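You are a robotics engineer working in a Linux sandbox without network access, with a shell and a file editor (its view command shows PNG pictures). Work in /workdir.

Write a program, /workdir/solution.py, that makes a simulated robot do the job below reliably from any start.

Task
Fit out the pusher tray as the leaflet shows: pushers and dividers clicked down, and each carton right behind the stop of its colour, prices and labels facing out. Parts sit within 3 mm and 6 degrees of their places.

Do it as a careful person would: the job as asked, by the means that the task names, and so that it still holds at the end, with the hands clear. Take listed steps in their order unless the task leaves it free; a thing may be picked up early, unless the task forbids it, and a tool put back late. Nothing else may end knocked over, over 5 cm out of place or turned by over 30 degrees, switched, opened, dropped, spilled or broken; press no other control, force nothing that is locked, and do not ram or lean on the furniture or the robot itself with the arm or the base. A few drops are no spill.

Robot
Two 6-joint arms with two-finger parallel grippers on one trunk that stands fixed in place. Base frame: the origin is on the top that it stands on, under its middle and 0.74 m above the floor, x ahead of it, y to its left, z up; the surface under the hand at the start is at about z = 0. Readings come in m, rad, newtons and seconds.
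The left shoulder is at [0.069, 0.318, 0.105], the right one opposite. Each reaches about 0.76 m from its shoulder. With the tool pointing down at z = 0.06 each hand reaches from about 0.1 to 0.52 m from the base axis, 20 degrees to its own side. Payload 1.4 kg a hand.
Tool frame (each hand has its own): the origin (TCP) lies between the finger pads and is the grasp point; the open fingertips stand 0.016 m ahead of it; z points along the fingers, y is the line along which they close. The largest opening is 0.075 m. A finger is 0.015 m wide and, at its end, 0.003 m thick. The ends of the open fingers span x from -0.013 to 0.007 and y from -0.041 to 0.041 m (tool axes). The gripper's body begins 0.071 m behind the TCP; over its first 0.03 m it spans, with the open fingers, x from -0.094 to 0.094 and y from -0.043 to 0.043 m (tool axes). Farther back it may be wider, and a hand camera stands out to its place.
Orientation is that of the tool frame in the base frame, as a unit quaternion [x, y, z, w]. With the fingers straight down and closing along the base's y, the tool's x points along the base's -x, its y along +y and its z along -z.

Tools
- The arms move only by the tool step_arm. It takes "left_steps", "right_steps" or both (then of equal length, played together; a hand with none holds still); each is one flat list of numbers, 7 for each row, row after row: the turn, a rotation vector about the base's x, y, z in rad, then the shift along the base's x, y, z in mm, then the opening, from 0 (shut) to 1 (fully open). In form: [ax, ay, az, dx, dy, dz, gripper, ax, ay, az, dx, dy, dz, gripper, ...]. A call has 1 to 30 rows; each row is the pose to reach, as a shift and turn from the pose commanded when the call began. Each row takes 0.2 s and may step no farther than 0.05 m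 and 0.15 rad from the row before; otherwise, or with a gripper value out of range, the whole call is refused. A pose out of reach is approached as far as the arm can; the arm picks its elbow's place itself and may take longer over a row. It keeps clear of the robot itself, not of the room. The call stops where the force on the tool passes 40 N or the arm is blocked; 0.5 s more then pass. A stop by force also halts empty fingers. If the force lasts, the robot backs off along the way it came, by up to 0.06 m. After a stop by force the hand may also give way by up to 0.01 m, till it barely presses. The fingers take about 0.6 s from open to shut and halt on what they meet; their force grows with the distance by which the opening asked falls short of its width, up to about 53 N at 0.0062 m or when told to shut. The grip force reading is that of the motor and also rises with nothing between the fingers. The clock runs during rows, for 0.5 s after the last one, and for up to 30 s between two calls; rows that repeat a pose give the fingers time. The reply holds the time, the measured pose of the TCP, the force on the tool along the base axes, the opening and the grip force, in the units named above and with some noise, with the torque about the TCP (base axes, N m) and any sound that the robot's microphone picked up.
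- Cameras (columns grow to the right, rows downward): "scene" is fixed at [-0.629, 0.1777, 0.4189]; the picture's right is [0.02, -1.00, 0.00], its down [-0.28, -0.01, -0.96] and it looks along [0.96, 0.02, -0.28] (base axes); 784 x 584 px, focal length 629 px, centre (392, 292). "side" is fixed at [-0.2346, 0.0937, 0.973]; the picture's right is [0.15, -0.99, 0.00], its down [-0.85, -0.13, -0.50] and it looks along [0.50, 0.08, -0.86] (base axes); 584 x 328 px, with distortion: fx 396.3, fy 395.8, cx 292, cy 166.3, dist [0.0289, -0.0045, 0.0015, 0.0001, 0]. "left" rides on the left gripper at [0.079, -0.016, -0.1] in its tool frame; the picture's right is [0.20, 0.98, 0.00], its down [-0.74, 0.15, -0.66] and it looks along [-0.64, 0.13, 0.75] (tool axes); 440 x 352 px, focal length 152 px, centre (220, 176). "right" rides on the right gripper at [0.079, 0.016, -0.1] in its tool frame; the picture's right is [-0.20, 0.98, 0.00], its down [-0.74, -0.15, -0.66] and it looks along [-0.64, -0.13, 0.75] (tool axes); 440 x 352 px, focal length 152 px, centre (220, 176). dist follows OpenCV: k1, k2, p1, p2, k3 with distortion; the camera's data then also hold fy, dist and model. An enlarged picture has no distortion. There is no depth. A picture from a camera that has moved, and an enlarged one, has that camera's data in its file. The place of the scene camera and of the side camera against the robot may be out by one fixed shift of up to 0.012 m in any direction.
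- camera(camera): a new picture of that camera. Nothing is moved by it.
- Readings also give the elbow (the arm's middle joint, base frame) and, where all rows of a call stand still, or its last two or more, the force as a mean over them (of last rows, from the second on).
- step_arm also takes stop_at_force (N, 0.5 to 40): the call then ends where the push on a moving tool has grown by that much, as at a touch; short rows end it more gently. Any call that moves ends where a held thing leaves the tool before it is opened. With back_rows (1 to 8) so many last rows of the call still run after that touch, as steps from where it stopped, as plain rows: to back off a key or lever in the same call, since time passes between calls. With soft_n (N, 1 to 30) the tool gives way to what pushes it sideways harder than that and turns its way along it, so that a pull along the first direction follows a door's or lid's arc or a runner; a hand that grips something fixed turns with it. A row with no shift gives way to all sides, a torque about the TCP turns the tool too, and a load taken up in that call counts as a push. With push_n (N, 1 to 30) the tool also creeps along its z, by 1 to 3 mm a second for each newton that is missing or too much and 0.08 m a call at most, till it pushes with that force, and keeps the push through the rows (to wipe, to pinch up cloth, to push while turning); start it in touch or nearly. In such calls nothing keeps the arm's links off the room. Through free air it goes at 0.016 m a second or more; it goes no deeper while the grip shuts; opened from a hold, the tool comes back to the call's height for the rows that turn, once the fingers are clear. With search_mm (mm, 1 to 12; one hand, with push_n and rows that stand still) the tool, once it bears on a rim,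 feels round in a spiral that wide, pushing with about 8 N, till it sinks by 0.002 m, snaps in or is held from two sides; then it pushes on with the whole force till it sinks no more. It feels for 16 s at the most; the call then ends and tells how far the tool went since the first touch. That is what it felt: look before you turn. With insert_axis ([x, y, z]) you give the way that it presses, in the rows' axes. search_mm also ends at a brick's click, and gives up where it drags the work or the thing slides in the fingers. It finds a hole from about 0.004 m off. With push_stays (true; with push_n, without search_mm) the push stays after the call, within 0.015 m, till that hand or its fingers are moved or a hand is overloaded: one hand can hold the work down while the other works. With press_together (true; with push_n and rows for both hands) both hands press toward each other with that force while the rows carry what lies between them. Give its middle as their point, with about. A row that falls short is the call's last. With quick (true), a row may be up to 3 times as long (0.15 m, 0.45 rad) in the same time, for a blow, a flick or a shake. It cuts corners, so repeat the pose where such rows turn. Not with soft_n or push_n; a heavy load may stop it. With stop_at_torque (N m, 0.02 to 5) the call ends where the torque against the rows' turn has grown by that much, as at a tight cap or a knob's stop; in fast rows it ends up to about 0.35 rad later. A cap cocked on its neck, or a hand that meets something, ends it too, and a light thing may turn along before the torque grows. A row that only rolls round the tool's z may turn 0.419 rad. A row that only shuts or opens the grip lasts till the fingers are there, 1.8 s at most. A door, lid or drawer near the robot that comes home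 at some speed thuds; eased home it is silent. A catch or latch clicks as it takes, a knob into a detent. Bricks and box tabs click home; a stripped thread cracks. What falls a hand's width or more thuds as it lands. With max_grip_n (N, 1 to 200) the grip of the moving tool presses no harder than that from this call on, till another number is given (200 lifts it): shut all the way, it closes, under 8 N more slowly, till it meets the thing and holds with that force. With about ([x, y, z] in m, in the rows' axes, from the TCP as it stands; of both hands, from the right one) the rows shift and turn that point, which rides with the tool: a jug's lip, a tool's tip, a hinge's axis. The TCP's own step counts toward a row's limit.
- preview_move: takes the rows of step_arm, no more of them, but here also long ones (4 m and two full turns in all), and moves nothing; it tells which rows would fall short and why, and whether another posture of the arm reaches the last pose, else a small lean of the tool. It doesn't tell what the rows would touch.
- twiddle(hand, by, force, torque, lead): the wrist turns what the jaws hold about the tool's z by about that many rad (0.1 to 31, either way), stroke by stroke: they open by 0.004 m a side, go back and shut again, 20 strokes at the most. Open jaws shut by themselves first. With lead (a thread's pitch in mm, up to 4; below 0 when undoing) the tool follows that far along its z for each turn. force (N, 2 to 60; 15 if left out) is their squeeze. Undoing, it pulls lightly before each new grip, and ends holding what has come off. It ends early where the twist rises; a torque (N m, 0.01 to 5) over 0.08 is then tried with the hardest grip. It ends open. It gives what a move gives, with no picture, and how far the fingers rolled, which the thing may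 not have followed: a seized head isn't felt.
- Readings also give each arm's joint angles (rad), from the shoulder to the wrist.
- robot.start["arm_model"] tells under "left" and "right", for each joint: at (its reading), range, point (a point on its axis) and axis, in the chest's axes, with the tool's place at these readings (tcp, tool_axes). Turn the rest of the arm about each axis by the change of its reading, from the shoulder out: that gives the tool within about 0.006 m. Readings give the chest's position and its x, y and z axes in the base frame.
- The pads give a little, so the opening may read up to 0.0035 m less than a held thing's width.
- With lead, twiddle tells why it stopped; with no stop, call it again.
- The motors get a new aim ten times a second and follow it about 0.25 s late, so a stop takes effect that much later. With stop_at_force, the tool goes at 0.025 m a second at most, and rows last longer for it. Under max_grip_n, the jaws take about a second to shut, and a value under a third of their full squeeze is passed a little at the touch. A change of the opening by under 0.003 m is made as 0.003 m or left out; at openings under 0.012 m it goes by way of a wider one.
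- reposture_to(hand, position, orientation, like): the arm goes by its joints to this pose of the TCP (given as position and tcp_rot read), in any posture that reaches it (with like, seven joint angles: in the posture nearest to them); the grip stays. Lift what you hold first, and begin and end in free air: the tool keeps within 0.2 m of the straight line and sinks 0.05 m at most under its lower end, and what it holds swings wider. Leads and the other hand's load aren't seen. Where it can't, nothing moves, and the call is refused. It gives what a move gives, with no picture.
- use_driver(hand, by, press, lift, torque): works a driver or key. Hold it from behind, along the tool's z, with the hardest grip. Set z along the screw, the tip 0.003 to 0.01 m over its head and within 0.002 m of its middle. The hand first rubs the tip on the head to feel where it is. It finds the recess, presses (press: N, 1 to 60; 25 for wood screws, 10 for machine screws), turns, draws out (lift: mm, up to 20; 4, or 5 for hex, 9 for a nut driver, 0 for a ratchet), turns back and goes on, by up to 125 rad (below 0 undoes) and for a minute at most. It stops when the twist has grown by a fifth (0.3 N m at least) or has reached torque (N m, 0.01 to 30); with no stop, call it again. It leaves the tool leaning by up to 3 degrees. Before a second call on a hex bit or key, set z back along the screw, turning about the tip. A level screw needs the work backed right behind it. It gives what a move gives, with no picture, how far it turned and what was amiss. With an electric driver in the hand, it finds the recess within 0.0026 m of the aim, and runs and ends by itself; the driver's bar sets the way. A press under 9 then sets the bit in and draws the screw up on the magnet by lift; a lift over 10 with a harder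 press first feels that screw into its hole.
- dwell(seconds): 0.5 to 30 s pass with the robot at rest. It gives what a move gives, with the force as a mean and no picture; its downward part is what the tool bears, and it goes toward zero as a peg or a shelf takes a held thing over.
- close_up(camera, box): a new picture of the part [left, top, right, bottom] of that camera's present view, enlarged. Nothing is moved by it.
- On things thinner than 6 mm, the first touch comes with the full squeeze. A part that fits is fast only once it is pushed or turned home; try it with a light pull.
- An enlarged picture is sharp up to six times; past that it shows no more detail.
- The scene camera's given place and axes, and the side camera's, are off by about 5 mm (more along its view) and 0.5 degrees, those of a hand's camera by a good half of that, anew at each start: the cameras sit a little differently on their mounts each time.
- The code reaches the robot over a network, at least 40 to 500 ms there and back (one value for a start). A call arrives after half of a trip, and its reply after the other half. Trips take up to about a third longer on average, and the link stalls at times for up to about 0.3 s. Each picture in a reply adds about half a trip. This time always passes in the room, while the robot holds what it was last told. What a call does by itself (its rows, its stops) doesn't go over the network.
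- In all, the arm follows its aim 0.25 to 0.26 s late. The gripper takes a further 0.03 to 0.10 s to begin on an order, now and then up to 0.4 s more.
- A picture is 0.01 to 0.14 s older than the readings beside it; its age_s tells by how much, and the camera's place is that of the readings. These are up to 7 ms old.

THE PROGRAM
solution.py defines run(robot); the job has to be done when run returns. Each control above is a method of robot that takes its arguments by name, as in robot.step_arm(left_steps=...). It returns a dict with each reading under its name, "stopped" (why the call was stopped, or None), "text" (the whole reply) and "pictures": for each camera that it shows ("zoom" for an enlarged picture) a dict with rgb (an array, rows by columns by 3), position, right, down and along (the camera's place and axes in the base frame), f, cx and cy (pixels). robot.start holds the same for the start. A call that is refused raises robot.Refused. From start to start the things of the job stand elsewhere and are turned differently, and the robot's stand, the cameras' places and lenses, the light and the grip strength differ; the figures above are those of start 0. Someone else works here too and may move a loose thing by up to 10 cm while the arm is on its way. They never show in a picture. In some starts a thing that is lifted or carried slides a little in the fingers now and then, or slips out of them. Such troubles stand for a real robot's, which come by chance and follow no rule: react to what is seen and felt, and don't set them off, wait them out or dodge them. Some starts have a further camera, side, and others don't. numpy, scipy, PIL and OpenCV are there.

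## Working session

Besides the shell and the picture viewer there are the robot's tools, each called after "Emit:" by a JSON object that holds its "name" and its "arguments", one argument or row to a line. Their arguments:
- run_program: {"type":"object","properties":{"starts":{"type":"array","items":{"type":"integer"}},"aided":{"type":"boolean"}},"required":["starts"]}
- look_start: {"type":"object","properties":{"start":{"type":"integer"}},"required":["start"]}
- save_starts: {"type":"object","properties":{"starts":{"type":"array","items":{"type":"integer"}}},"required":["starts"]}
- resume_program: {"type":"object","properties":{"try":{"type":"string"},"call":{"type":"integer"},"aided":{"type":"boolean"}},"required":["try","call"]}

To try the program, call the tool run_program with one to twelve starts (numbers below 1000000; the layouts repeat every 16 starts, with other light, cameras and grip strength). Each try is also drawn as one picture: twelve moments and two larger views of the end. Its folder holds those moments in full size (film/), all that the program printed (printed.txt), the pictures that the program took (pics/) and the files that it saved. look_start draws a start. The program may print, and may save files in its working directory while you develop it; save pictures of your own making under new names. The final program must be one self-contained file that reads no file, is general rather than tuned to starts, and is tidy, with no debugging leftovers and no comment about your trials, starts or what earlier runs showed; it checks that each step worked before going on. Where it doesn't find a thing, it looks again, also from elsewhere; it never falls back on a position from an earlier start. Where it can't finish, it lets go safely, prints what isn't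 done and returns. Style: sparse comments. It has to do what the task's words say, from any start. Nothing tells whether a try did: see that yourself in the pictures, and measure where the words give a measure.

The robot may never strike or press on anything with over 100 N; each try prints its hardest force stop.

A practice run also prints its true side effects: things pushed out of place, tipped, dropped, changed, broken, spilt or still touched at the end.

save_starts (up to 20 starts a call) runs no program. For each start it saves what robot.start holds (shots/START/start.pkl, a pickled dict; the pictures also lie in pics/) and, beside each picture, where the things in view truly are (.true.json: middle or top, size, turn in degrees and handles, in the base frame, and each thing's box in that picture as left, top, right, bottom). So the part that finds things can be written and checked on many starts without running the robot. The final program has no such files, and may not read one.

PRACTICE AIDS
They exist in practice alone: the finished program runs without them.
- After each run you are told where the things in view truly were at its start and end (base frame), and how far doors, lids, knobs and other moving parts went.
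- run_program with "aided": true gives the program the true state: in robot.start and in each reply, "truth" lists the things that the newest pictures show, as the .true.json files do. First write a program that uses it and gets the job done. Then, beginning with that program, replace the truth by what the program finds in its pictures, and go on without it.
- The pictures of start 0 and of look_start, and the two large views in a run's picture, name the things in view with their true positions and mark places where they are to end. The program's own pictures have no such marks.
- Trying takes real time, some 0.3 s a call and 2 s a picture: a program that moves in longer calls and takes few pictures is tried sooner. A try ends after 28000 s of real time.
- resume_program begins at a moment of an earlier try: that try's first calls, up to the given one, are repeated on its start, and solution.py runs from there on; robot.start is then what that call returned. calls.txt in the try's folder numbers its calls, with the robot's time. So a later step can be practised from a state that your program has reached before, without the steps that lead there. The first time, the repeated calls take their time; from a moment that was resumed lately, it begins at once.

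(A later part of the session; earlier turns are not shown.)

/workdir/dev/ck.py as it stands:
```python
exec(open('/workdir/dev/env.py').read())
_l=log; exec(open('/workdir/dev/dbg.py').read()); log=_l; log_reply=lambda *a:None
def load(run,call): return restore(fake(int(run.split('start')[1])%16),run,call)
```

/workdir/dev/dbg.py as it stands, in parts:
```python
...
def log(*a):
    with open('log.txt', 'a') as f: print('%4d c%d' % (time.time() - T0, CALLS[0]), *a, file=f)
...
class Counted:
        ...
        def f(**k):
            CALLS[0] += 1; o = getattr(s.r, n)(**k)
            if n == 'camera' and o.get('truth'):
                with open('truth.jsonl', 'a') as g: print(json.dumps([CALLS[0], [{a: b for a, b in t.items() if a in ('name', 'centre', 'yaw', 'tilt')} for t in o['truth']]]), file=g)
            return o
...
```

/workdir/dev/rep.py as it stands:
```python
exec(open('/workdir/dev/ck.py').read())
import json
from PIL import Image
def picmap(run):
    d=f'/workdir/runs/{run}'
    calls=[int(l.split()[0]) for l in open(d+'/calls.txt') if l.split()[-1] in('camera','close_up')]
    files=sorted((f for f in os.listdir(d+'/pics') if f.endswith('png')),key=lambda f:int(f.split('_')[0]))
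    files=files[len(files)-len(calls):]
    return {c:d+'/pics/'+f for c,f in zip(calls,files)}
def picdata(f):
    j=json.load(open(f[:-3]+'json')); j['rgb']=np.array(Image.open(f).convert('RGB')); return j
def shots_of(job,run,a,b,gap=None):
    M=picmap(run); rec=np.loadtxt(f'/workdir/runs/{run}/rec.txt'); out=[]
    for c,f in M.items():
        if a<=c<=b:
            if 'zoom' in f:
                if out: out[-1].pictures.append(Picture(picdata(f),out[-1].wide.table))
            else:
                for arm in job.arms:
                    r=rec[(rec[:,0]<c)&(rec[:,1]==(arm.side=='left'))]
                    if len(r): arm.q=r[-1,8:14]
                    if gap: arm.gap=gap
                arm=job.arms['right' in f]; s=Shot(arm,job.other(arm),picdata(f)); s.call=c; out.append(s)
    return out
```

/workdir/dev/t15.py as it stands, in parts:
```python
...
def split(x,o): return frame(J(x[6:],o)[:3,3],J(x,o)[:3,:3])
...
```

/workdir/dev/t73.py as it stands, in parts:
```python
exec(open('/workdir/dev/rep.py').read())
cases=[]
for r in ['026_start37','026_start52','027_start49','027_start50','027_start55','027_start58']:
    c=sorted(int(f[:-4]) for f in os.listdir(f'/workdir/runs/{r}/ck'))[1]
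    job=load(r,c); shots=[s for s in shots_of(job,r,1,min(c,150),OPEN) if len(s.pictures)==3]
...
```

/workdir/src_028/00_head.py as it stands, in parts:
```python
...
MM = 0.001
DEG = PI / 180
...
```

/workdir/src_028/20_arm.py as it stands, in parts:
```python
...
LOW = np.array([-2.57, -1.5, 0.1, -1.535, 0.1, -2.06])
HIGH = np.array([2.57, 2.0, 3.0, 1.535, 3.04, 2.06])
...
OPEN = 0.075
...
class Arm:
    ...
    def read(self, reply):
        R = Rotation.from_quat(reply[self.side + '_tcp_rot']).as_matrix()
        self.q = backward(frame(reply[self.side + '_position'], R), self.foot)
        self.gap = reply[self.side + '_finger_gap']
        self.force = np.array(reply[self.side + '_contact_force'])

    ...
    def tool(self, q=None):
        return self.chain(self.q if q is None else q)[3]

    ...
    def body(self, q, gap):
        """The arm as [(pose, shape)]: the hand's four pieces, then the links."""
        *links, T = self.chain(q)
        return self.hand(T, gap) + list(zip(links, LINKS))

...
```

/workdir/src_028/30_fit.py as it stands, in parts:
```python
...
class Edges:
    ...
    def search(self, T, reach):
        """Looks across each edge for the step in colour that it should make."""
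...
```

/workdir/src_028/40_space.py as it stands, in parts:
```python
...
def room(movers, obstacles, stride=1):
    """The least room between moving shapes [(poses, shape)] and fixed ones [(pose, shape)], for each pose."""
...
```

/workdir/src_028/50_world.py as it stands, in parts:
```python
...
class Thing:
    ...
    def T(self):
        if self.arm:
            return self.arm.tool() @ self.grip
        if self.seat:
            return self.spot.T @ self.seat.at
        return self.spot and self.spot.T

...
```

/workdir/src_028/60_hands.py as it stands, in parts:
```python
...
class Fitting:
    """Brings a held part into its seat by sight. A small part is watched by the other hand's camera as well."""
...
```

```bash
cd /workdir; ls runs/028_start74/fits | grep -E '^06(37|59|60)'; grep -n "lower\|STEP\|TROUBLE" runs/028_start70/log.txt | sed -n '1,75p' | cut -c1-130; cat dev/tile.py
```

```text
0637_grip76.jpg
0637_tray75.jpg
0660_grip82.jpg
0660_tray81.jpg
48: 319 c153 STEP pusher [182.9 -57.1   0. ] 0.8 l[0,63,28 w25 t15] 0
57: 350 c164 STEP pusher held 0.3 l[-1,61,26 w25 t14] 0
64: 400 c176    lower -0.001 [ 1.1 -0.8 10.4] [-0.1 -0.5  0.1] [ 0.5 -0.4  2.9] set()
69: 426 c182    lower -0.001 [ 2.2 -1.3 10.7] [-0.3 -0.9  0.2] [-1.4  0.6  3.1] set()
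73: 464 c187    lower -0.001 [ 1.7 -0.8 10.6] [-0.4 -1.  -0. ] [ 0.5 -0.2  5.2] set()
78: 528 c193    lower -0.001 [-1.2 -0.3  1.8] [ 0.3 -0.1  0.1] [ 1.5 -0.7  3.1] set()
90: 651 c216 STEP pusher [273.3  16.9   0. ] 0.8 l[0,63,28 w25 t15] 0
101: 711 c227 STEP pusher held 0.2 l[-1,65,33 w25 t15] 0
108: 793 c236    lower -0.001 [ 1.1 -0.9 11.1] [-0.2 -0.8 -0. ] [ 0.3 -1.9  4.5] set()
113: 865 c243    lower -0.001 [-0.6 -0.   2.2] [-0.1 -0.3  0.2] [-4.8  2.6 -1.9] set()
164:1290 c324 STEP pusher [511.3  26.8   0. ] 4.3 l[0,69,27 w25 t30]table l[0,63,28 w25 t15] 0
175:1394 c337 STEP pusher held 4.0 l[-1,70,22 w25 t31]table l[0,63,28 w25 t15] 0
177:1415 c339 TROUBLE the left arm did not get to the end of its move
179:1424 c341 STEP pusher held 6.5 l[-1,70,22 w25 t31]table l[0,63,28 w25 t15] 0
184:1524 c352 STEP pusher [252.1 373.3   0. ] 0.9 l[0,63,28 w25 t15] 0
194:1595 c365 STEP pusher held 0.3 l[-1,63,27 w25 t14] 0
201:1686 c375    lower -0.001 [-0.9  0.2  2.3] [0.1 0.  0.1] [-1.5  1.1  0.5] set()
212:1778 c395 STEP divider [555.7 206.6   0. ] 1.2 l[0,-4,41 w3 t30] 0
222:1847 c407 STEP divider held 0.6 l[-1,-4,45 w3 t29] 0
235:1979 c424    lower -0.001 [ 0.5 -1.6  7.4] [ 0.1 -0.7  0. ] [-2.5  0.7  3.7] set()
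239:2012 c429    lower -0.001 [ 0.3 -1.1  7.1] [ 0.1 -0.7 -0. ] [0.1 0.5 4.2] set()
243:2054 c434    lower -0.001 [ 1.  -0.2  7.4] [-0.1 -0.5  0.1] [-2.1  1.5  2.4] set()
248:2097 c440    lower -0.001 [ 1.7 -1.   9.6] [-0.3 -0.9  0.2] [ 0.4 -0.6  4.6] set()
252:2135 c445    lower -0.001 [ 6.6 -3.2  7. ] [-0.  -2.1  0.4] [-0.2 -0.4  1. ] set()
256:2173 c450    lower -0.001 [ 0.1 -0.5  1.4] [-0.1 -0.7 -0. ] [-1.6  0.7 -0.3] set()
265:2230 c462 STEP divider [622.7 248.7   0. ] 2.2 l[0,4,41 w3 t30] 12
274:2273 c473 STEP divider held 0.6 l[0,6,43 w3 t30] 0
285:2381 c489    lower -0.001 [-1.  -0.2  7.4] [-0.1 -0.6  0.2] [-4.6  0.9  3.2] set()
290:2453 c496    lower -0.001 [-0.6 -1.4  8.2] [ 0.1 -0.4  0.3] [-0.7  0.8  3.3] set()
294:2486 c501    lower -0.001 [0.5 0.5 7.3] [-0.2 -0.7  0.1] [-4.   1.9  2.3] set()
299:2562 c509    lower -0.001 [ 0.1 -1.2  8.2] [ 0.1 -0.8  0.2] [-1.3  0.3  3.9] set()
304:2617 c515    lower -0.001 [ 4.5 -3.7  7.4] [-0.3 -1.6  0.3] [-0.6  0.2  0.7] set()
309:2669 c521    lower -0.001 [ 0.2 -0.   1.7] [-0.1 -0.5  0.2] [-1.7  0.1  2.5] set()
318:2715 c533 STEP divider [632.7 289.9   0. ] 2.2 l[0,-6,40 w3 t45] 0
326:2761 c544 STEP divider held 1.1 l[-0,-7,42 w3 t45] 0
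338:2847 c560    lower -0.001 [ 0.3 -0.1  9.4] [-0.  -0.8 -0. ] [-4.4  3.1  5.6] set()
342:2875 c565    lower -0.001 [ 0.1 -0.1  7.1] [-0.  -0.4 -0. ] [-1.9  2.9  5.4] set()
346:2903 c570    lower -0.001 [ 0.6 -0.1  6.7] [ 0.1 -0.7 -0. ] [-3.9  2.3  4.1] set()
350:2930 c575    lower -0.001 [ 0.8 -1.1  7.7] [ 0.  -0.8  0. ] [-4.4  3.1  4.1] set()
354:2958 c580    lower -0.001 [ 4.5 -3.9  5.9] [-0.1 -2.  -0. ] [-0.4  1.  -1. ] set()
355:2963 c581    lower -0.005 [ 5.5 -4.7  5.1] [-0.  -2.6  0. ] [-0.3  0.4 -0.2] set()
359:2992 c586    lower -0.001 [ 0.5 -0.7  0.7] [-0.1 -0.4  0. ] [-1.3  1.4  0.5] set()
364:3021 c594 STEP divider [695.7 358.8   0. ] 4.6 l[0,6,40 w3 t45] 12
373:3067 c606 STEP divider held 1.4 l[-0,6,36 w3 t45] 0
384:3140 c621    lower -0.001 [ 1.  -0.9  7.8] [ 0.1 -0.9 -0.2] [-2.1  1.7  4.3] set()
388:3169 c627    lower -0.001 [0.5 0.1 7.6] [-0.2 -0.7 -0. ] [-3.3  1.8  4.3] set()
393:3213 c635    lower -0.001 [ 0.6 -0.6  7.2] [-0.1 -0.8  0.1] [-4.7  4.1  4.9] set()
398:3256 c643    lower -0.001 [ 6.6 -3.2  9.3] [-0.4 -2.   0.4] [0.7 1.  1. ] set()
402:3286 c649    lower -0.001 [ 0.  -0.5  8.8] [-0.1 -0.8  0. ] [-3.9  2.8  6.2] set()
406:3314 c655    lower -0.001 [ 3.9 -1.2  8.8] [-0.1 -1.3  0.4] [-1.6  0.1  7.4] set()
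411:3353 c662    lower -0.001 [ 0.5 -0.6  1.4] [-0.1 -0.6  0.2] [ 0.   0.3 -0.7] set()
416:3385 c670 STEP blue stop [488.2 424.2  12. ] 0.5 l[2,0,42 w4 t15] 0
428:3428 c682 STEP blue stop held 0.3 l[0,-1,42 w4 t16] 0
445:3531 c704    lower 0.006 [ 0.5 -0.2  5.7] [-0.2  0.   0.3] [-0.3 -0.2 -1.2] set()
446:3536 c705    lower -0.001 [ 0.2 -0.3  0.2] [ 0.2 -0.1  0.1] [ 0.3 -0.6 -0.3] set()
453:3567 c717 STEP red stop [455.  352.5  12. ] 1.4 l[13,0,42 w4 t0] 0
462:3610 c730 STEP red stop held 0.2 l[14,-0,43 w4 t1] 0
478:3685 c749    lower 0.006 [-0.8 -0.2  5.6] [0.1 0.  0.1] [-0.9 -0.8 -1. ] set()
479:3692 c750    lower -0.001 [-0.6  0.2 -0. ] [ 0.4 -0.2 -0.1] [-1.6 -0.4  0.3] set()
486:3728 c762 STEP green stop [522.3 492.6  12. ] 1.4 l[4,0,41 w4 t30] 0
494:3772 c774 STEP green stop held 0.7 l[4,-1,42 w4 t30] 0
508:3872 c795    lower 0.006 [-0.3  0.4  6.5] [ 0.  -0.1 -0.1] [-1.   0.1  0. ] set()
509:3878 c796    lower -0.001 [-0.4 -0.  -0.1] [ 0.  -0.1 -0.1] [-0.7 -0.6 -1.6] set()
521:3929 c816 STEP green carton [216.3 220.3  -0. ] 0.2 l[2,0,85 w30 t15] 0
530:3971 c827 STEP green carton held 0.0 l[1,1,82 w30 t14] 0
563:4128 c869 STEP blue carton [145.1 118.4   0. ] 0.6 l[-9,0,85 w30 t0] 0
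571:4174 c882 STEP blue carton held 0.0 l[-9,1,83 w30 t0] 0
605:4312 c922 STEP red carton [105.5  48.7   0. ] 2.5 l[-0,0,56 w30 t0] 0
611:4355 c932 TROUBLE the left arm did not get to the end of its move
614:4371 c939 TROUBLE the right arm did not get to the end of its move
617:4385 c944 TROUBLE the right arm did not get to the end of its move
621:4437 c970 STEP red carton [101.5  68.   15. ] 7.5 r[0,8,17 w44 t105]air l[2,0,85 w30 t15] 0
631:4505 c986 STEP red carton held 6.8 r[-1,8,15 w44 t104]air l[2,0,85 w30 t15] 0
642:4621 c1005 STEP red carton held 0.3 l[2,-0,84 w30 t16] 0
import sys,glob
from PIL import Image, ImageDraw
def tile(files,out,cols=2,scale=1.0):
    ims=[Image.open(f).convert('RGB') for f in files]
    w=int(max(i.width for i in ims)*scale);h=int(max(i.height for i in ims)*scale)
    im=Image.new('RGB',(w*cols,h*((len(ims)+cols-1)//cols)))
    for i,x in enumerate(ims):
        if scale!=1: x=x.resize((int(x.width*scale),int(x.height*scale)),Image.LANCZOS)
        im.paste(x,((i%cols)*w,(i//cols)*h)); ImageDraw.Draw(im).text(((i%cols)*w+2,(i//cols)*h+2),files[i].split('/')[-1][:-4],fill=(255,0,255))
    im.save(out)
if __name__=='__main__':
    tile(sys.argv[4:],sys.argv[1],int(sys.argv[2]),float(sys.argv[3]))
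```

```bash
cd /workdir; cat > dev/t74.py <<'E'
exec(open('/workdir/dev/rep.py').read())
import re
PR=Fitting.PROBES
num=lambda s:np.array([float(x) for x in s.replace(',',' ').split()])
for r in sys.argv[1:]:
    d=f'/workdir/runs/{r}'; cks=sorted(int(f[:-4]) for f in os.listdir(d+'/ck')); rec=np.loadtxt(d+'/rec.txt')
    job=load(r,cks[len(cks)//2]); Rt=job.tray.T[:3,:3]; print('==',r,'camera trim',(job.arms[0].trim[10:16]*U)); cur=None
    for l in open(d+'/log.txt'):
        c=int(l[4:].split()[0][1:])
        if 'STEP' in l:
            cur=None
            if ' held ' in l and not re.search(r'\](table|air)',l) and ('pusher' in l or 'divider' in l):
                m=re.search(r'([lr])\[(\S+) w\d+ t(\d+)',l); cur=dict(arm=job.arms[m[1]=='r'],g=num(m[2])*MM,k=0,n=l.split('STEP ')[1][0]); print('\n ',cur['n'],c,m[0],end=': ')
        if cur and ' lower -0.001' in l:
            a=re.findall(r'\[([^\]]*)\]',l); dp,w=num(a[0])*MM,num(a[1])*DEG
            row=rec[rec[:,0]==c][0]; T=cur['arm'].tool(row[8:14]); wb=T[:3,:3]@w
            e=Rt.T@(dp+np.cross(wb,(0,0,-cur['g'][2]))); p=PR[cur['k']%8]; cur['k']+=1
            print('%s(%.1f,%.1f|%.1f z%.0f)'%('OK' if dp[2]<.0045 else '',e[0]*1e3+p[0],e[1]*1e3+p[1],(Rt.T@wb)[2]/DEG,dp[2]*1e3),end=' ')
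    print()
E
python3 dev/t74.py 028_start67 028_start70 028_start71 028_start72 028_start73 028_start74 028_start76 028_start78 028_start79 027_start50 027_start63 026_start41 026_start52
```

```text
== 028_start67 camera trim [ 0.8 -1.8 -4.   0.1  0.2  0.1]

  p 170 l[-0,65,29 w25 t15: (0.7,2.7|-0.1 z11) (0.7,3.6|-0.3 z11) OK(1.0,-1.0|-0.2 z2) 
  p 250 l[-1,65,27 w25 t15: (-0.7,2.9|0.1 z11) (0.3,3.1|-0.2 z11) OK(1.0,-0.7|0.0 z2) 
  p 332 l[-1,64,29 w25 t15: (-0.9,2.7|-0.1 z11) (-0.4,2.6|-0.0 z11) (0.0,3.3|-0.0 z11) (-1.2,1.7|0.0 z11) (-1.4,1.9|0.2 z12) OK(0.4,-0.9|-0.0 z3) 
  d 406 l[-0,28,40 w3 t15: (0.1,9.3|0.1 z6) (0.5,7.1|0.0 z6) (1.6,6.4|-0.0 z7) (-0.3,6.5|0.1 z8) (1.0,7.4|-0.1 z7) (-0.2,4.1|-0.1 z7) OK(0.1,-1.7|-0.1 z4) 
  d 493 l[1,-31,40 w3 t45: OK(-0.4,-0.1|0.3 z1) 
  d 531 l[-1,5,41 w3 t31: (0.6,1.7|-0.1 z8) (0.4,1.2|0.1 z8) (0.1,2.4|-0.1 z8) (-0.1,1.3|-0.2 z8) (0.1,7.2|-0.2 z7) (-0.3,1.0|0.1 z7) (0.9,0.8|-0.0 z6) (-0.4,7.8|-0.2 z8) 
  d 602 l[0,4,40 w3 t30: (-0.1,0.8|0.0 z8) (-0.2,2.0|-0.0 z10) (-0.1,1.6|0.1 z9) (-1.7,2.0|-0.1 z10) (-1.8,4.5|-0.1 z11) (-0.1,0.9|-0.1 z8) (0.5,0.7|-0.1 z8) (-3.4,5.6|-0.0 z10) 
  d 674 l[0,4,40 w3 t31: (0.1,1.2|-0.1 z10) (0.2,2.0|-0.2 z9) (1.1,2.5|0.0 z8) (-0.3,1.9|0.0 z8) (-0.7,8.8|-0.4 z7) (0.5,1.5|-0.2 z7) (0.3,1.4|-0.1 z8) (-0.6,7.5|-0.3 z7) 
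  d 745 l[0,4,40 w3 t32: (-2.4,4.2|0.1 z10) (-1.5,3.4|0.1 z10) (0.1,2.5|0.1 z9) (-2.2,3.6|-0.2 z11) (-2.4,11.9|-0.4 z6) (-2.4,1.9|-0.0 z10) (1.0,2.1|0.1 z7) (-2.2,5.3|-0.0 z10) 
  d 845 l[-1,26,40 w3 t15: (0.6,-0.9|0.1 z6) 
== 028_start70 camera trim [-0.6  0.5  1.2 -0.  -0.1  0. ]

  p 164 l[-1,61,26 w25 t14: (-0.2,1.6|-0.1 z10) (-0.6,2.9|-0.1 z11) (0.2,2.3|0.1 z11) OK(0.2,-0.7|-0.2 z2) 
  p 227 l[-1,65,33 w25 t15: (-0.1,1.9|0.1 z11) OK(0.3,-0.3|-0.2 z2) 
  p 365 l[-1,63,27 w25 t14: OK(0.5,-0.8|-0.1 z2) 
  d 407 l[-1,-4,45 w3 t29: (1.0,2.0|-0.1 z7) (0.7,1.5|-0.0 z7) (0.3,1.3|-0.0 z7) (-1.5,2.7|-0.0 z10) (-2.0,10.0|-0.3 z7) OK(0.3,-0.3|0.1 z1) 
  d 473 l[0,6,43 w3 t30: (0.7,-0.2|-0.1 z7) (1.4,0.7|-0.3 z8) (0.0,0.6|0.0 z7) (-0.1,1.5|-0.2 z8) (-0.4,8.2|-0.1 z7) OK(-0.3,-0.7|-0.1 z2) 
  d 544 l[-0,-7,42 w3 t45: (-0.1,0.9|0.0 z9) (0.0,0.4|0.0 z7) (0.6,1.0|-0.1 z7) (-0.6,1.9|0.0 z8) (0.0,8.6|0.1 z6) OK(0.2,-0.1|0.1 z1) 
  d 606 l[-0,6,36 w3 t45: (0.2,1.9|0.1 z8) (-0.5,0.8|0.1 z8) (0.9,1.3|0.0 z7) (-3.1,8.4|0.0 z9) (0.3,2.0|0.1 z9) (-1.8,3.4|-0.2 z9) OK(0.9,-0.1|-0.1 z1) 
== 028_start71 camera trim [ 0.3  1.5  2.7 -0.  -0.   0. ]

  p 175 r[0,64,29 w25 t15: OK(-0.1,-0.8|0.0 z2) 
  p 241 l[-0,65,26 w25 t15: OK(0.2,-0.7|-0.0 z2) 
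  p 306 l[-1,63,30 w25 t15: (0.6,-0.9|-0.1 z6) 
  d 350 l[-0,27,42 w3 t15: OK(0.3,0.6|-0.0 z2) 
  d 386 l[1,26,42 w3 t15: OK(0.6,-0.3|-0.1 z3) 
  d 424 l[-0,27,44 w3 t15: OK(0.0,0.3|-0.0 z2) 
  d 462 l[-0,-28,43 w3 t15: OK(-0.2,-0.6|-0.1 z2) 
== 028_start72 camera trim [-1.7  1.6 -0.8 -0.3 -0.1  0.1]

  p 171 l[-0,63,30 w25 t15: OK(0.6,-0.3|-0.2 z2) 
  p 211 l[-0,64,29 w25 t0: OK(0.6,0.1|-0.1 z2) 
  p 280 l[-1,66,28 w25 t0: OK(0.1,-0.3|0.0 z3) 
  d 375 l[-0,28,41 w3 t15: OK(0.4,-1.6|-0.1 z2) 
  d 432 l[0,-27,40 w3 t15: OK(-0.1,-0.3|-0.0 z3) 
  d 485 l[-0,27,41 w3 t15: OK(-0.0,-0.4|0.1 z3) 
  d 537 l[0,27,41 w3 t15: (0.2,-1.2|0.0 z5) 
== 028_start73 camera trim [-0.6  0.8 -0.7 -0.2 -0.   0. ]

  p 160 l[-1,64,28 w25 t14: OK(-0.2,-0.9|-0.2 z2) 
  p 228 l[-1,61,27 w25 t14: OK(0.8,-1.2|-0.1 z4) 
  p 296 l[-1,64,29 w25 t15: (-0.1,0.4|-0.1 z10) OK(0.8,-0.7|-0.1 z2) 
  d 346 l[-1,-5,41 w3 t29: OK(-1.1,0.2|0.1 z0) 
  d 381 l[1,5,41 w3 t30: (0.2,0.7|-0.1 z7) OK(0.6,0.3|0.0 z2) 
  d 423 l[-0,-31,41 w3 t45: OK(0.4,0.5|-0.1 z1) 
  d 498 l[-1,-27,40 w3 t15: OK(0.1,-0.3|0.1 z2) 
== 028_start74 camera trim [-2.2 -0.8 -3.4 -0.1 -0.1 -0. ]

  p 198 l[-0,65,27 w25 t14: OK(-0.0,-0.3|-0.3 z2) 
  p 243 r[-1,69,27 w25 t29: 
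  p 244 r[-1,69,27 w25 t29: 
  p 245 r[-1,69,27 w25 t29: 
  p 246 r[-1,69,27 w25 t29: 
  p 271 r[1,67,30 w25 t5: OK(-0.6,-0.2|-0.0 z2) 
  p 385 l[-1,65,27 w25 t14: OK(-0.1,-2.0|0.1 z3) 
  d 430 l[-0,27,41 w3 t15: (0.5,-1.5|0.1 z6) OK(-0.2,-4.1|0.4 z4) 
  d 483 l[0,-26,43 w3 t16: (-0.0,-1.2|0.2 z5) 
  d 523 l[-0,28,43 w3 t15: (-0.1,-2.2|-0.0 z6) (0.5,-1.5|0.0 z6) (1.0,-2.0|-0.2 z5) 
  d 596 l[-2,-25,48 w3 t15: (1.8,5.2|-0.1 z9) (1.4,4.2|0.1 z9) (1.4,0.8|-0.2 z9) (-0.3,-1.0|0.3 z8) (1.8,1.5|-0.2 z9) (0.3,-2.1|-0.0 z6) (0.7,-0.3|0.0 z6) (0.0,2.7|0.2 z9) 
  d 673 l[-2,-25,51 w3 t1: (0.4,-0.3|-0.1 z6) (0.9,-0.5|-0.2 z6) (0.9,0.0|-0.1 z6) (-0.8,2.0|-0.1 z15) (1.1,-0.0|-0.1 z6) (0.5,-0.5|-0.1 z6) (0.7,-0.2|0.1 z6) (0.1,-0.4|0.0 z9) 
== 028_start76 camera trim [-2.9  0.1 -2.5 -0.1  0.   0.2]

  p 164 l[0,64,28 w25 t14: OK(-0.1,-0.8|-0.1 z2) 
  p 277 l[-1,65,29 w25 t15: (-0.9,1.8|0.2 z11) (-0.5,2.6|0.0 z12) OK(0.8,-0.3|-0.2 z2) 
  p 358 l[-1,63,30 w25 t14: OK(0.6,-0.9|-0.1 z2) 
  d 404 l[-1,30,39 w3 t30: (-0.5,1.1|0.2 z7) (-0.1,0.4|-0.1 z7) (0.6,0.8|-0.2 z8) (-0.4,7.9|-0.0 z6) 
  d 492 l[0,-26,43 w3 t15: (0.7,8.1|0.2 z7) (0.9,7.5|-0.1 z8) (1.5,-0.6|-0.0 z8) (-1.1,1.8|0.3 z12) (-0.2,10.0|0.2 z10) (-0.4,0.3|-0.1 z10) (0.9,-1.0|0.0 z5) 
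  d 571 l[0,-7,38 w3 t30: OK(0.3,-0.1|0.1 z1) 
  d 609 l[0,-26,45 w3 t13: (0.4,-1.6|-0.0 z5) 
== 028_start78 camera trim [-0.5  2.5  2.2 -0.3  0.2  0. ]

  p 188 l[-1,64,28 w25 t14: (-1.6,2.1|0.1 z11) (0.5,-0.2|-0.1 z9) OK(0.5,-1.4|-0.1 z2) 
  p 268 l[-0,65,29 w25 t15: OK(0.7,-1.0|0.0 z2) 
  p 358 l[-0,63,26 w25 t14: OK(-0.3,-2.1|-0.0 z2) 
  d 402 l[0,-31,36 w3 t29: OK(0.6,0.2|0.0 z3) 
  d 443 l[0,-3,42 w3 t30: (0.8,1.4|0.0 z7) OK(0.3,-0.6|0.1 z2) 
  d 483 l[1,-7,39 w3 t45: OK(0.2,0.7|-0.1 z1) 
  d 521 l[0,-66,41 w3 t43: (0.6,0.6|0.0 z8) (0.9,0.3|0.0 z8) (-1.5,5.9|-0.3 z8) (0.5,0.2|0.2 z9) (-4.3,6.8|-0.4 z8) (0.6,-0.3|-0.2 z10) (0.6,-0.6|-0.1 z10) (-6.2,8.1|-0.3 z10) 
  d 594 l[-1,-60,38 w3 t40: (0.3,-0.5|0.2 z8) (0.9,1.3|-0.1 z10) (1.2,1.1|-0.2 z10) (-6.2,8.4|-0.5 z9) (-3.9,9.2|-0.6 z10) (1.1,-1.5|0.1 z7) (0.8,-3.6|0.3 z6) (-1.4,2.3|0.0 z12) 
  d 692 l[0,-27,42 w3 t15: OK(0.7,0.2|-0.1 z2) 
== 028_start79 camera trim [ 2.  -2.9 -4.4 -0.7  0.1 -0. ]

  p 188 l[0,63,45 w25 t0: OK(-0.1,-0.0|0.1 z3) 
  p 230 l[-0,64,29 w25 t0: OK(0.2,-0.7|0.0 z2) 
  p 296 l[0,67,29 w25 t0: OK(0.3,-1.0|0.0 z2) 
  d 336 l[-1,-27,40 w3 t15: (0.0,-2.6|-0.1 z5) (-0.4,-1.1|-0.0 z5) OK(0.8,-0.8|-0.1 z3) 
  d 392 l[1,25,41 w3 t15: OK(0.5,-0.4|-0.1 z3) 
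  d 428 l[-0,26,43 w3 t0: OK(-0.0,0.2|-0.2 z4) 
  d 466 l[1,-25,42 w3 t0: OK(0.1,-0.4|-0.0 z3) 
== 027_start50 camera trim [ 1.7 -1.1 -5.9 -0.  -0.  -0.1]

  p 185 l[-1,64,29 w25 t15: (-1.0,2.0|0.1 z11) OK(0.6,-0.7|-0.2 z1) 
  p 243 l[-1,64,29 w25 t14: OK(0.6,-1.3|-0.2 z2) 
  p 331 l[-0,67,28 w25 t0: OK(-0.1,-0.7|-0.0 z3) 
  d 375 l[-0,-6,38 w3 t30: (0.7,0.7|-0.2 z7) (0.9,1.6|0.1 z6) OK(1.0,0.5|0.0 z2) 
  d 430 l[0,-5,38 w3 t30: (1.6,1.4|-0.3 z6) OK(0.6,-0.2|-0.0 z1) 
  d 474 l[-0,-6,41 w3 t29: (-0.9,1.2|-0.2 z9) (0.6,0.6|0.0 z6) (1.1,0.4|0.0 z10) (0.9,1.4|0.1 z7) (0.7,1.6|-0.1 z7) OK(-0.3,-0.3|-0.0 z4) 
  d 554 l[-0,-29,41 w3 t15: (0.2,-2.5|-0.1 z6) (0.4,-1.5|0.1 z7) (0.6,-1.9|-0.1 z6) (-1.8,1.9|0.2 z12) (0.7,-0.1|0.2 z7) (1.0,-1.9|-0.0 z6) (1.1,-1.5|-0.2 z5) (-1.8,3.4|-0.1 z14) 
  d 629 l[-1,-28,38 w3 t4: (0.3,-1.3|0.1 z6) (-0.1,0.2|0.0 z8) (1.0,-2.0|0.0 z6) (-1.3,1.8|-0.1 z14) (0.6,0.4|0.1 z9) (0.4,-2.5|0.0 z5) 
== 027_start63 camera trim [-1.3  3.6 -6.6 -0.3 -0.2 -0. ]

  p 264 l[-0,62,26 w25 t1: (0.2,0.6|-0.2 z5) OK(0.5,0.0|-0.1 z3) 
  p 343 l[-0,67,26 w25 t0: OK(-0.6,-0.5|0.2 z3) 
  p 409 l[-1,62,27 w25 t15: OK(0.8,-1.5|-0.3 z4) 
  d 450 l[-0,26,39 w3 t15: OK(0.8,-0.2|-0.0 z3) 
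  d 498 l[-0,27,40 w3 t15: (-0.2,-1.8|0.1 z7) (0.6,-1.4|-0.0 z6) (0.5,-2.2|-0.1 z6) (0.2,-0.8|0.2 z7) (-0.1,-1.4|0.2 z7) OK(-0.4,-2.3|0.1 z4) 
  d 597 l[-0,24,41 w3 t0: OK(-0.1,-0.5|0.1 z4) 
  d 639 l[1,-23,44 w3 t0: (0.7,-0.1|-0.2 z5) 
== 026_start41 camera trim [ 1.9  2.7 -7.   0.2  0.2  0.1]

  p 167 l[-1,62,27 w25 t14: 
  p 240 l[-1,64,27 w25 t14: 
  p 340 l[-1,61,27 w25 t14: 
  d 385 l[1,6,42 w3 t30: 
  d 421 l[1,7,40 w3 t29: 
  d 455 l[-0,-31,41 w3 t44: 
  d 547 l[-0,-30,40 w3 t14: 
== 026_start52 camera trim [-3.1 -2.3  2.8  0.1 -0.2  0.1]

  p 179 l[-0,61,22 w25 t13: 
  p 221 l[-0,65,27 w25 t13: 
  p 288 l[0,65,27 w25 t14: 
  d 337 l[-1,29,38 w3 t30: 
  d 385 l[-1,32,41 w3 t45: 
  d 424 l[1,-7,35 w3 t29: 
  d 462 l[2,-44,42 w3 t46: 
```

```bash
cd /workdir; cat > dev/t75.py <<'E'
exec(open('/workdir/dev/rep.py').read())
import re
def calls(r): return {int(l.split()[0]):l for l in open(f'/workdir/runs/{r}/calls.txt')}
for r,cs in (('028_start70',(337,339,936,939,944)),('028_start79',(753,756,771))):
    rec=np.loadtxt(f'/workdir/runs/{r}/rec.txt')
    for row in rec:
        if any(c-2<=row[0]<=c for c in cs): print(r[-2:],int(row[0]),'lr'[int(row[1]==0)],'aim',row[2:8]/DEG,'q-aim',(row[8:14]-row[2:8])/DEG)
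print(LOW/DEG,HIGH/DEG)
E
python3 dev/t75.py; head -c 600 runs/028_start70/calls.txt; ls runs/028_start70
```

```text
70 335 l aim [-52.1  43.5  47.7  76.6  58.5  90.8] q-aim [ 0.2  2.1 -1.9  1.6  0.2 -0. ]
70 338 l aim [ 29.9  -3.4  73.9  84.   99.9 -11.6] q-aim [-1.4  0.4 -3.9  0.8 -2.3 -0.1]
70 339 l aim [ 48.4   0.3  78.   87.6 102.9 -30. ] q-aim [-0.  -0.2 -0.2 -0.7  0.5 -0.2]
70 934 l aim [ 57.3 -35.5 111.7  81.4  90.    0. ] q-aim [-2.2 -0.6  0.4 -0.4 -1.3 -2.5]
70 935 r aim [ 30.3 -38.3 129.3  69.9  67.   83.7] q-aim [-2.6 -0.1 -1.2  2.   1.  -4. ]
70 939 r aim [ 18.3 -56.7 117.4  86.4  48.1 -34.2] q-aim [-0.   0.1  0.3 -0.   0.9 -0.2]
70 944 r aim [ 67.2 -63.7 118.3  72.2  79.7  -6.2] q-aim [-0.   0.3  0.6  0.9  0.6 -0.1]
79 754 l aim [-33.9 -20.4 112.8  82.1  86.   57.8] q-aim [-0.   0.3  1.   3.2  1.9 -0.7]
79 755 l aim [-33.9 -20.4 112.8  82.1  86.   57.8] q-aim [-0.   0.3  0.9  3.3  1.9 -0.7]
79 756 l aim [-33.8 -20.4 111.7  86.3  86.1  57.3] q-aim [-0.1  0.3  0.6 -0.   1.7 -0.2]
79 769 l aim [-32.8 -20.4 112.7  84.3  89.1  59.1] q-aim [-0.1  0.2  0.8  2.3  2.  -0.6]
79 770 l aim [-32.8 -20.4 112.7  84.3  89.1  59.1] q-aim [-0.1  0.3  0.8  2.3  2.  -0.6]
79 771 l aim [-32.5 -29.  107.8  87.3  90.7  58.8] q-aim [-0.   0.4  0.5 -0.5  0.7  0. ]
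[-147.3  -85.9    5.7  -87.9    5.7 -118. ] [147.3 114.6 171.9  87.9 174.2 118. ]
1 3.0 s step_arm
2 6.2 s step_arm
3 8.1 s step_arm
4 8.6 s camera
5 13.8 s step_arm
6 16.4 s step_arm
7 16.7 s camera
8 17.3 s close_up
9 23.1 s step_arm
10 23.5 s camera
11 24.1 s close_up
12 31.7 s step_arm
13 33.1 s step_arm
14 33.5 s camera
15 34.1 s close_up
16 38.5 s step_arm
17 39.0 s camera
18 39.6 s close_up
19 43.5 s step_arm
20 43.9 s camera
21 44.5 s close_up
22 51.6 s step_arm
23 52.1 s camera
24 52.6 s close_up
25 59.9 s step_arm
26 61.4 s step_arm
27 68.3 s step_arm
28 68.8 s camera
29 69.5 s close_up
30 76.0 s step_arm
31 76.4 s camera
32 77.0 s close_up
33 83.9 s step_arm
34 8calls.txt
ck
film
film.png
fits
log.txt
pics
printed.txt
rec.txt
solution.py
truth.jsonl
```

```bash
cd /workdir; grep -h "would meet" runs/*/log.txt | wc -l; grep -l "would meet" runs/*/log.txt; cat > dev/t76.py <<'E'
exec(open('/workdir/dev/rep.py').read())
r='028_start79'; job=load(r,754); rec=np.loadtxt(f'/workdir/runs/{r}/rec.txt')
L,R=job.arms
for c in (754,769):
    q=[rec[(rec[:,0]<=c)&(rec[:,1]==k)][-1,8:14] for k in (1,0)]
    A,B=L.body(q[0][None],.03),R.body(q[1],OPEN); print(q[0]/DEG,q[1]/DEG)
    AMPLE=.1
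    print(np.array([[room([a],[b])[0] for b in B] for a in A])*1e3)
E
python3 dev/t76.py; sed -n '500,540p' runs/028_start79/log.txt | cut -c1-200
```

```text
11
runs/024_start33/log.txt
runs/027_start56/log.txt
runs/028_start72/log.txt
runs/028_start79/log.txt
[-33.9 -20.1 113.8  85.4  87.9  57.1] [ 99.4  21.2  57.6  49.7 106.7  52.6]
[[ 98.1 100.  100.  100.  100.  100.  100. ]
 [100.  100.  100.  100.  100.  100.  100. ]
 [ 50.6 100.   63.3 100.  100.  100.  100. ]
 [ 89.4 100.  100.  100.  100.  100.  100. ]
 [ 53.   35.4  54.7  92.9 100.  100.  100. ]
 [ 51.4  21.6  29.6  93.3 100.  100.   64.4]
 [ 45.  100.   57.8 100.  100.  100.  100. ]]
[-32.9 -20.1 113.5  86.6  91.1  58.5] [ 99.1  21.5  58.2  49.4 106.4  52.3]
[[ 90.8 100.  100.  100.  100.  100.  100. ]
 [100.  100.  100.  100.  100.  100.  100. ]
 [ 50.4 100.   63.  100.  100.  100.  100. ]
 [ 85.2 100.  100.  100.  100.  100.  100. ]
 [ 53.7  33.2  53.4  85.7 100.  100.  100. ]
 [ 49.7  24.1  32.1  88.4 100.  100.   58.8]
 [ 48.7 100.   56.7 100.  100.  100.  100. ]]
3168 c773 STEP blue carton held 3.3 l[7,1,86 w30 t2]table l[-0,0,56 w30 t0] 0
3195 c777    reply left [-0.9  0.4 -0.4] stopped in row 13 (left hand): the held thing left the tool; the commanded pose is now the measured one  
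3195 c777 TROUBLE the left arm did not get to the end of its move
3195 c777 CK
3254 c808 find 0 blue carton ('0.83', 308, array([ 242.6, -156.4,   15. ]), array([0., 1., 0.]))
3254 c808 refine blue carton [0.4 0.  0.1 0.  0.4 0. ] 25.3
3258 c808 STEP blue carton [194.1 -73.6  15. ] 6.0 r[0,7,81 w60 t60]table l[-0,0,56 w30 t0] 0
3278 c813    confirm blue carton 0.95 135 [-1.1 -0.2 -2.9  0.2  0.  -0.3]
3288 c815    settle 1 [ 2.3 -0.1 -3.7  0.2 -0.8  0.2] 4.0
3293 c816    creep [-1.3 -3.6 -1.6] [-0.4 -0.1  0.6] [ 0.6 -0.5 -0.5]
3298 c817    settle 0 [ 1.5  0.6 -1.5  0.1 -0.4  0.2] 2.1
3298 c817    creep [ 0.5 -2.1  0.6] [ 0.1 -0.4  0.2] [-0.8  0.6 -0.6]
3301 c818    shut gap 58.5 [ 0.7  0.1 -0.3]
3314 c822    grip 0.81 166 [ 2.6  0.  -1.8  0.2  0.1 -0.3] gap 58.5
3314 c822 CK
3316 c822 STEP blue carton held 3.7 r[-0,8,84 w60 t60]table l[-0,0,56 w30 t0] 0
3336 c826    grip 0.72 127 [ 10.1  -0.8 -12.3   0.1 -28.   -0.1] gap 58.5
3336 c826 CK
3338 c826 STEP blue carton held 3.4 r[1,14,99 w60 t32]table l[-0,0,56 w30 t0] 0
3354 c830    grip 0.73 136 [0.6 0.3 0.4 0.  0.1 0. ] gap 58.5
3364 c831    settle 0 [-3.2 -1.6  1.7  1.  -0.6  0.2] 4.7
3370 c832    creep [-0.5 -1.1 -0.6] [ 0.3 -0.1 -0.1] [-0.6 -1.4 -0.3]
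3385 c837 CK
3385 c837 STEP blue carton [187.4  -8.4  -0. ] 0.3 l[-0,0,56 w30 t0] 0
3401 c843    confirm blue carton 0.13 124 [-2.7  0.9  0.4 -0.2 -0.1 -3.1]
3401 c843 TROUBLE the blue carton is not where it was
3401 c843 CK
3461 c874 find 0 blue carton ('0.85', 311, array([155.2,  39.9,  15. ]), array([-0.,  1.,  0.]))
3461 c874 refine blue carton [-0.5  0.  -0.  -0.   0.   0. ] 43.2
3465 c874 STEP blue carton [217.6 -32.6  15. ] 5.9 l[0,7,81 w60 t60]table l[-0,0,56 w30 t0] 0
3474 c878    confirm blue carton 0.87 138 [-2.   1.9 -0.9  0.3  0.3  1. ]
3485 c880    settle 1 [ 3.4 -0.1 -0.6 -0.5  0.9  0.4] 3.3
3490 c881    creep [-1.7  3.5 -2.6] [-0.5  0.7  0.1] [-0.4  0.2 -0.5]
3495 c882    settle 0 [ 2.5 -0.3  0.1 -0.1  0.5 -0.1] 2.2
3495 c882    creep [-1.6  1.4 -1.4] [-0.1  0.5 -0.1] [ 0.3 -0.5 -0.5]
3498 c883    shut gap 58.5 [ 0.6  0.  -0.5]
3508 c885    reply left [ 0.4  0.  -1.6] stopped in row 8 (left hand): the held thing left the tool; the commanded pose is now the measured one  
3508 c885 TROUBLE the left arm did not get to the end of its move
3508 c885 END 296 MB 110 s cpu
```

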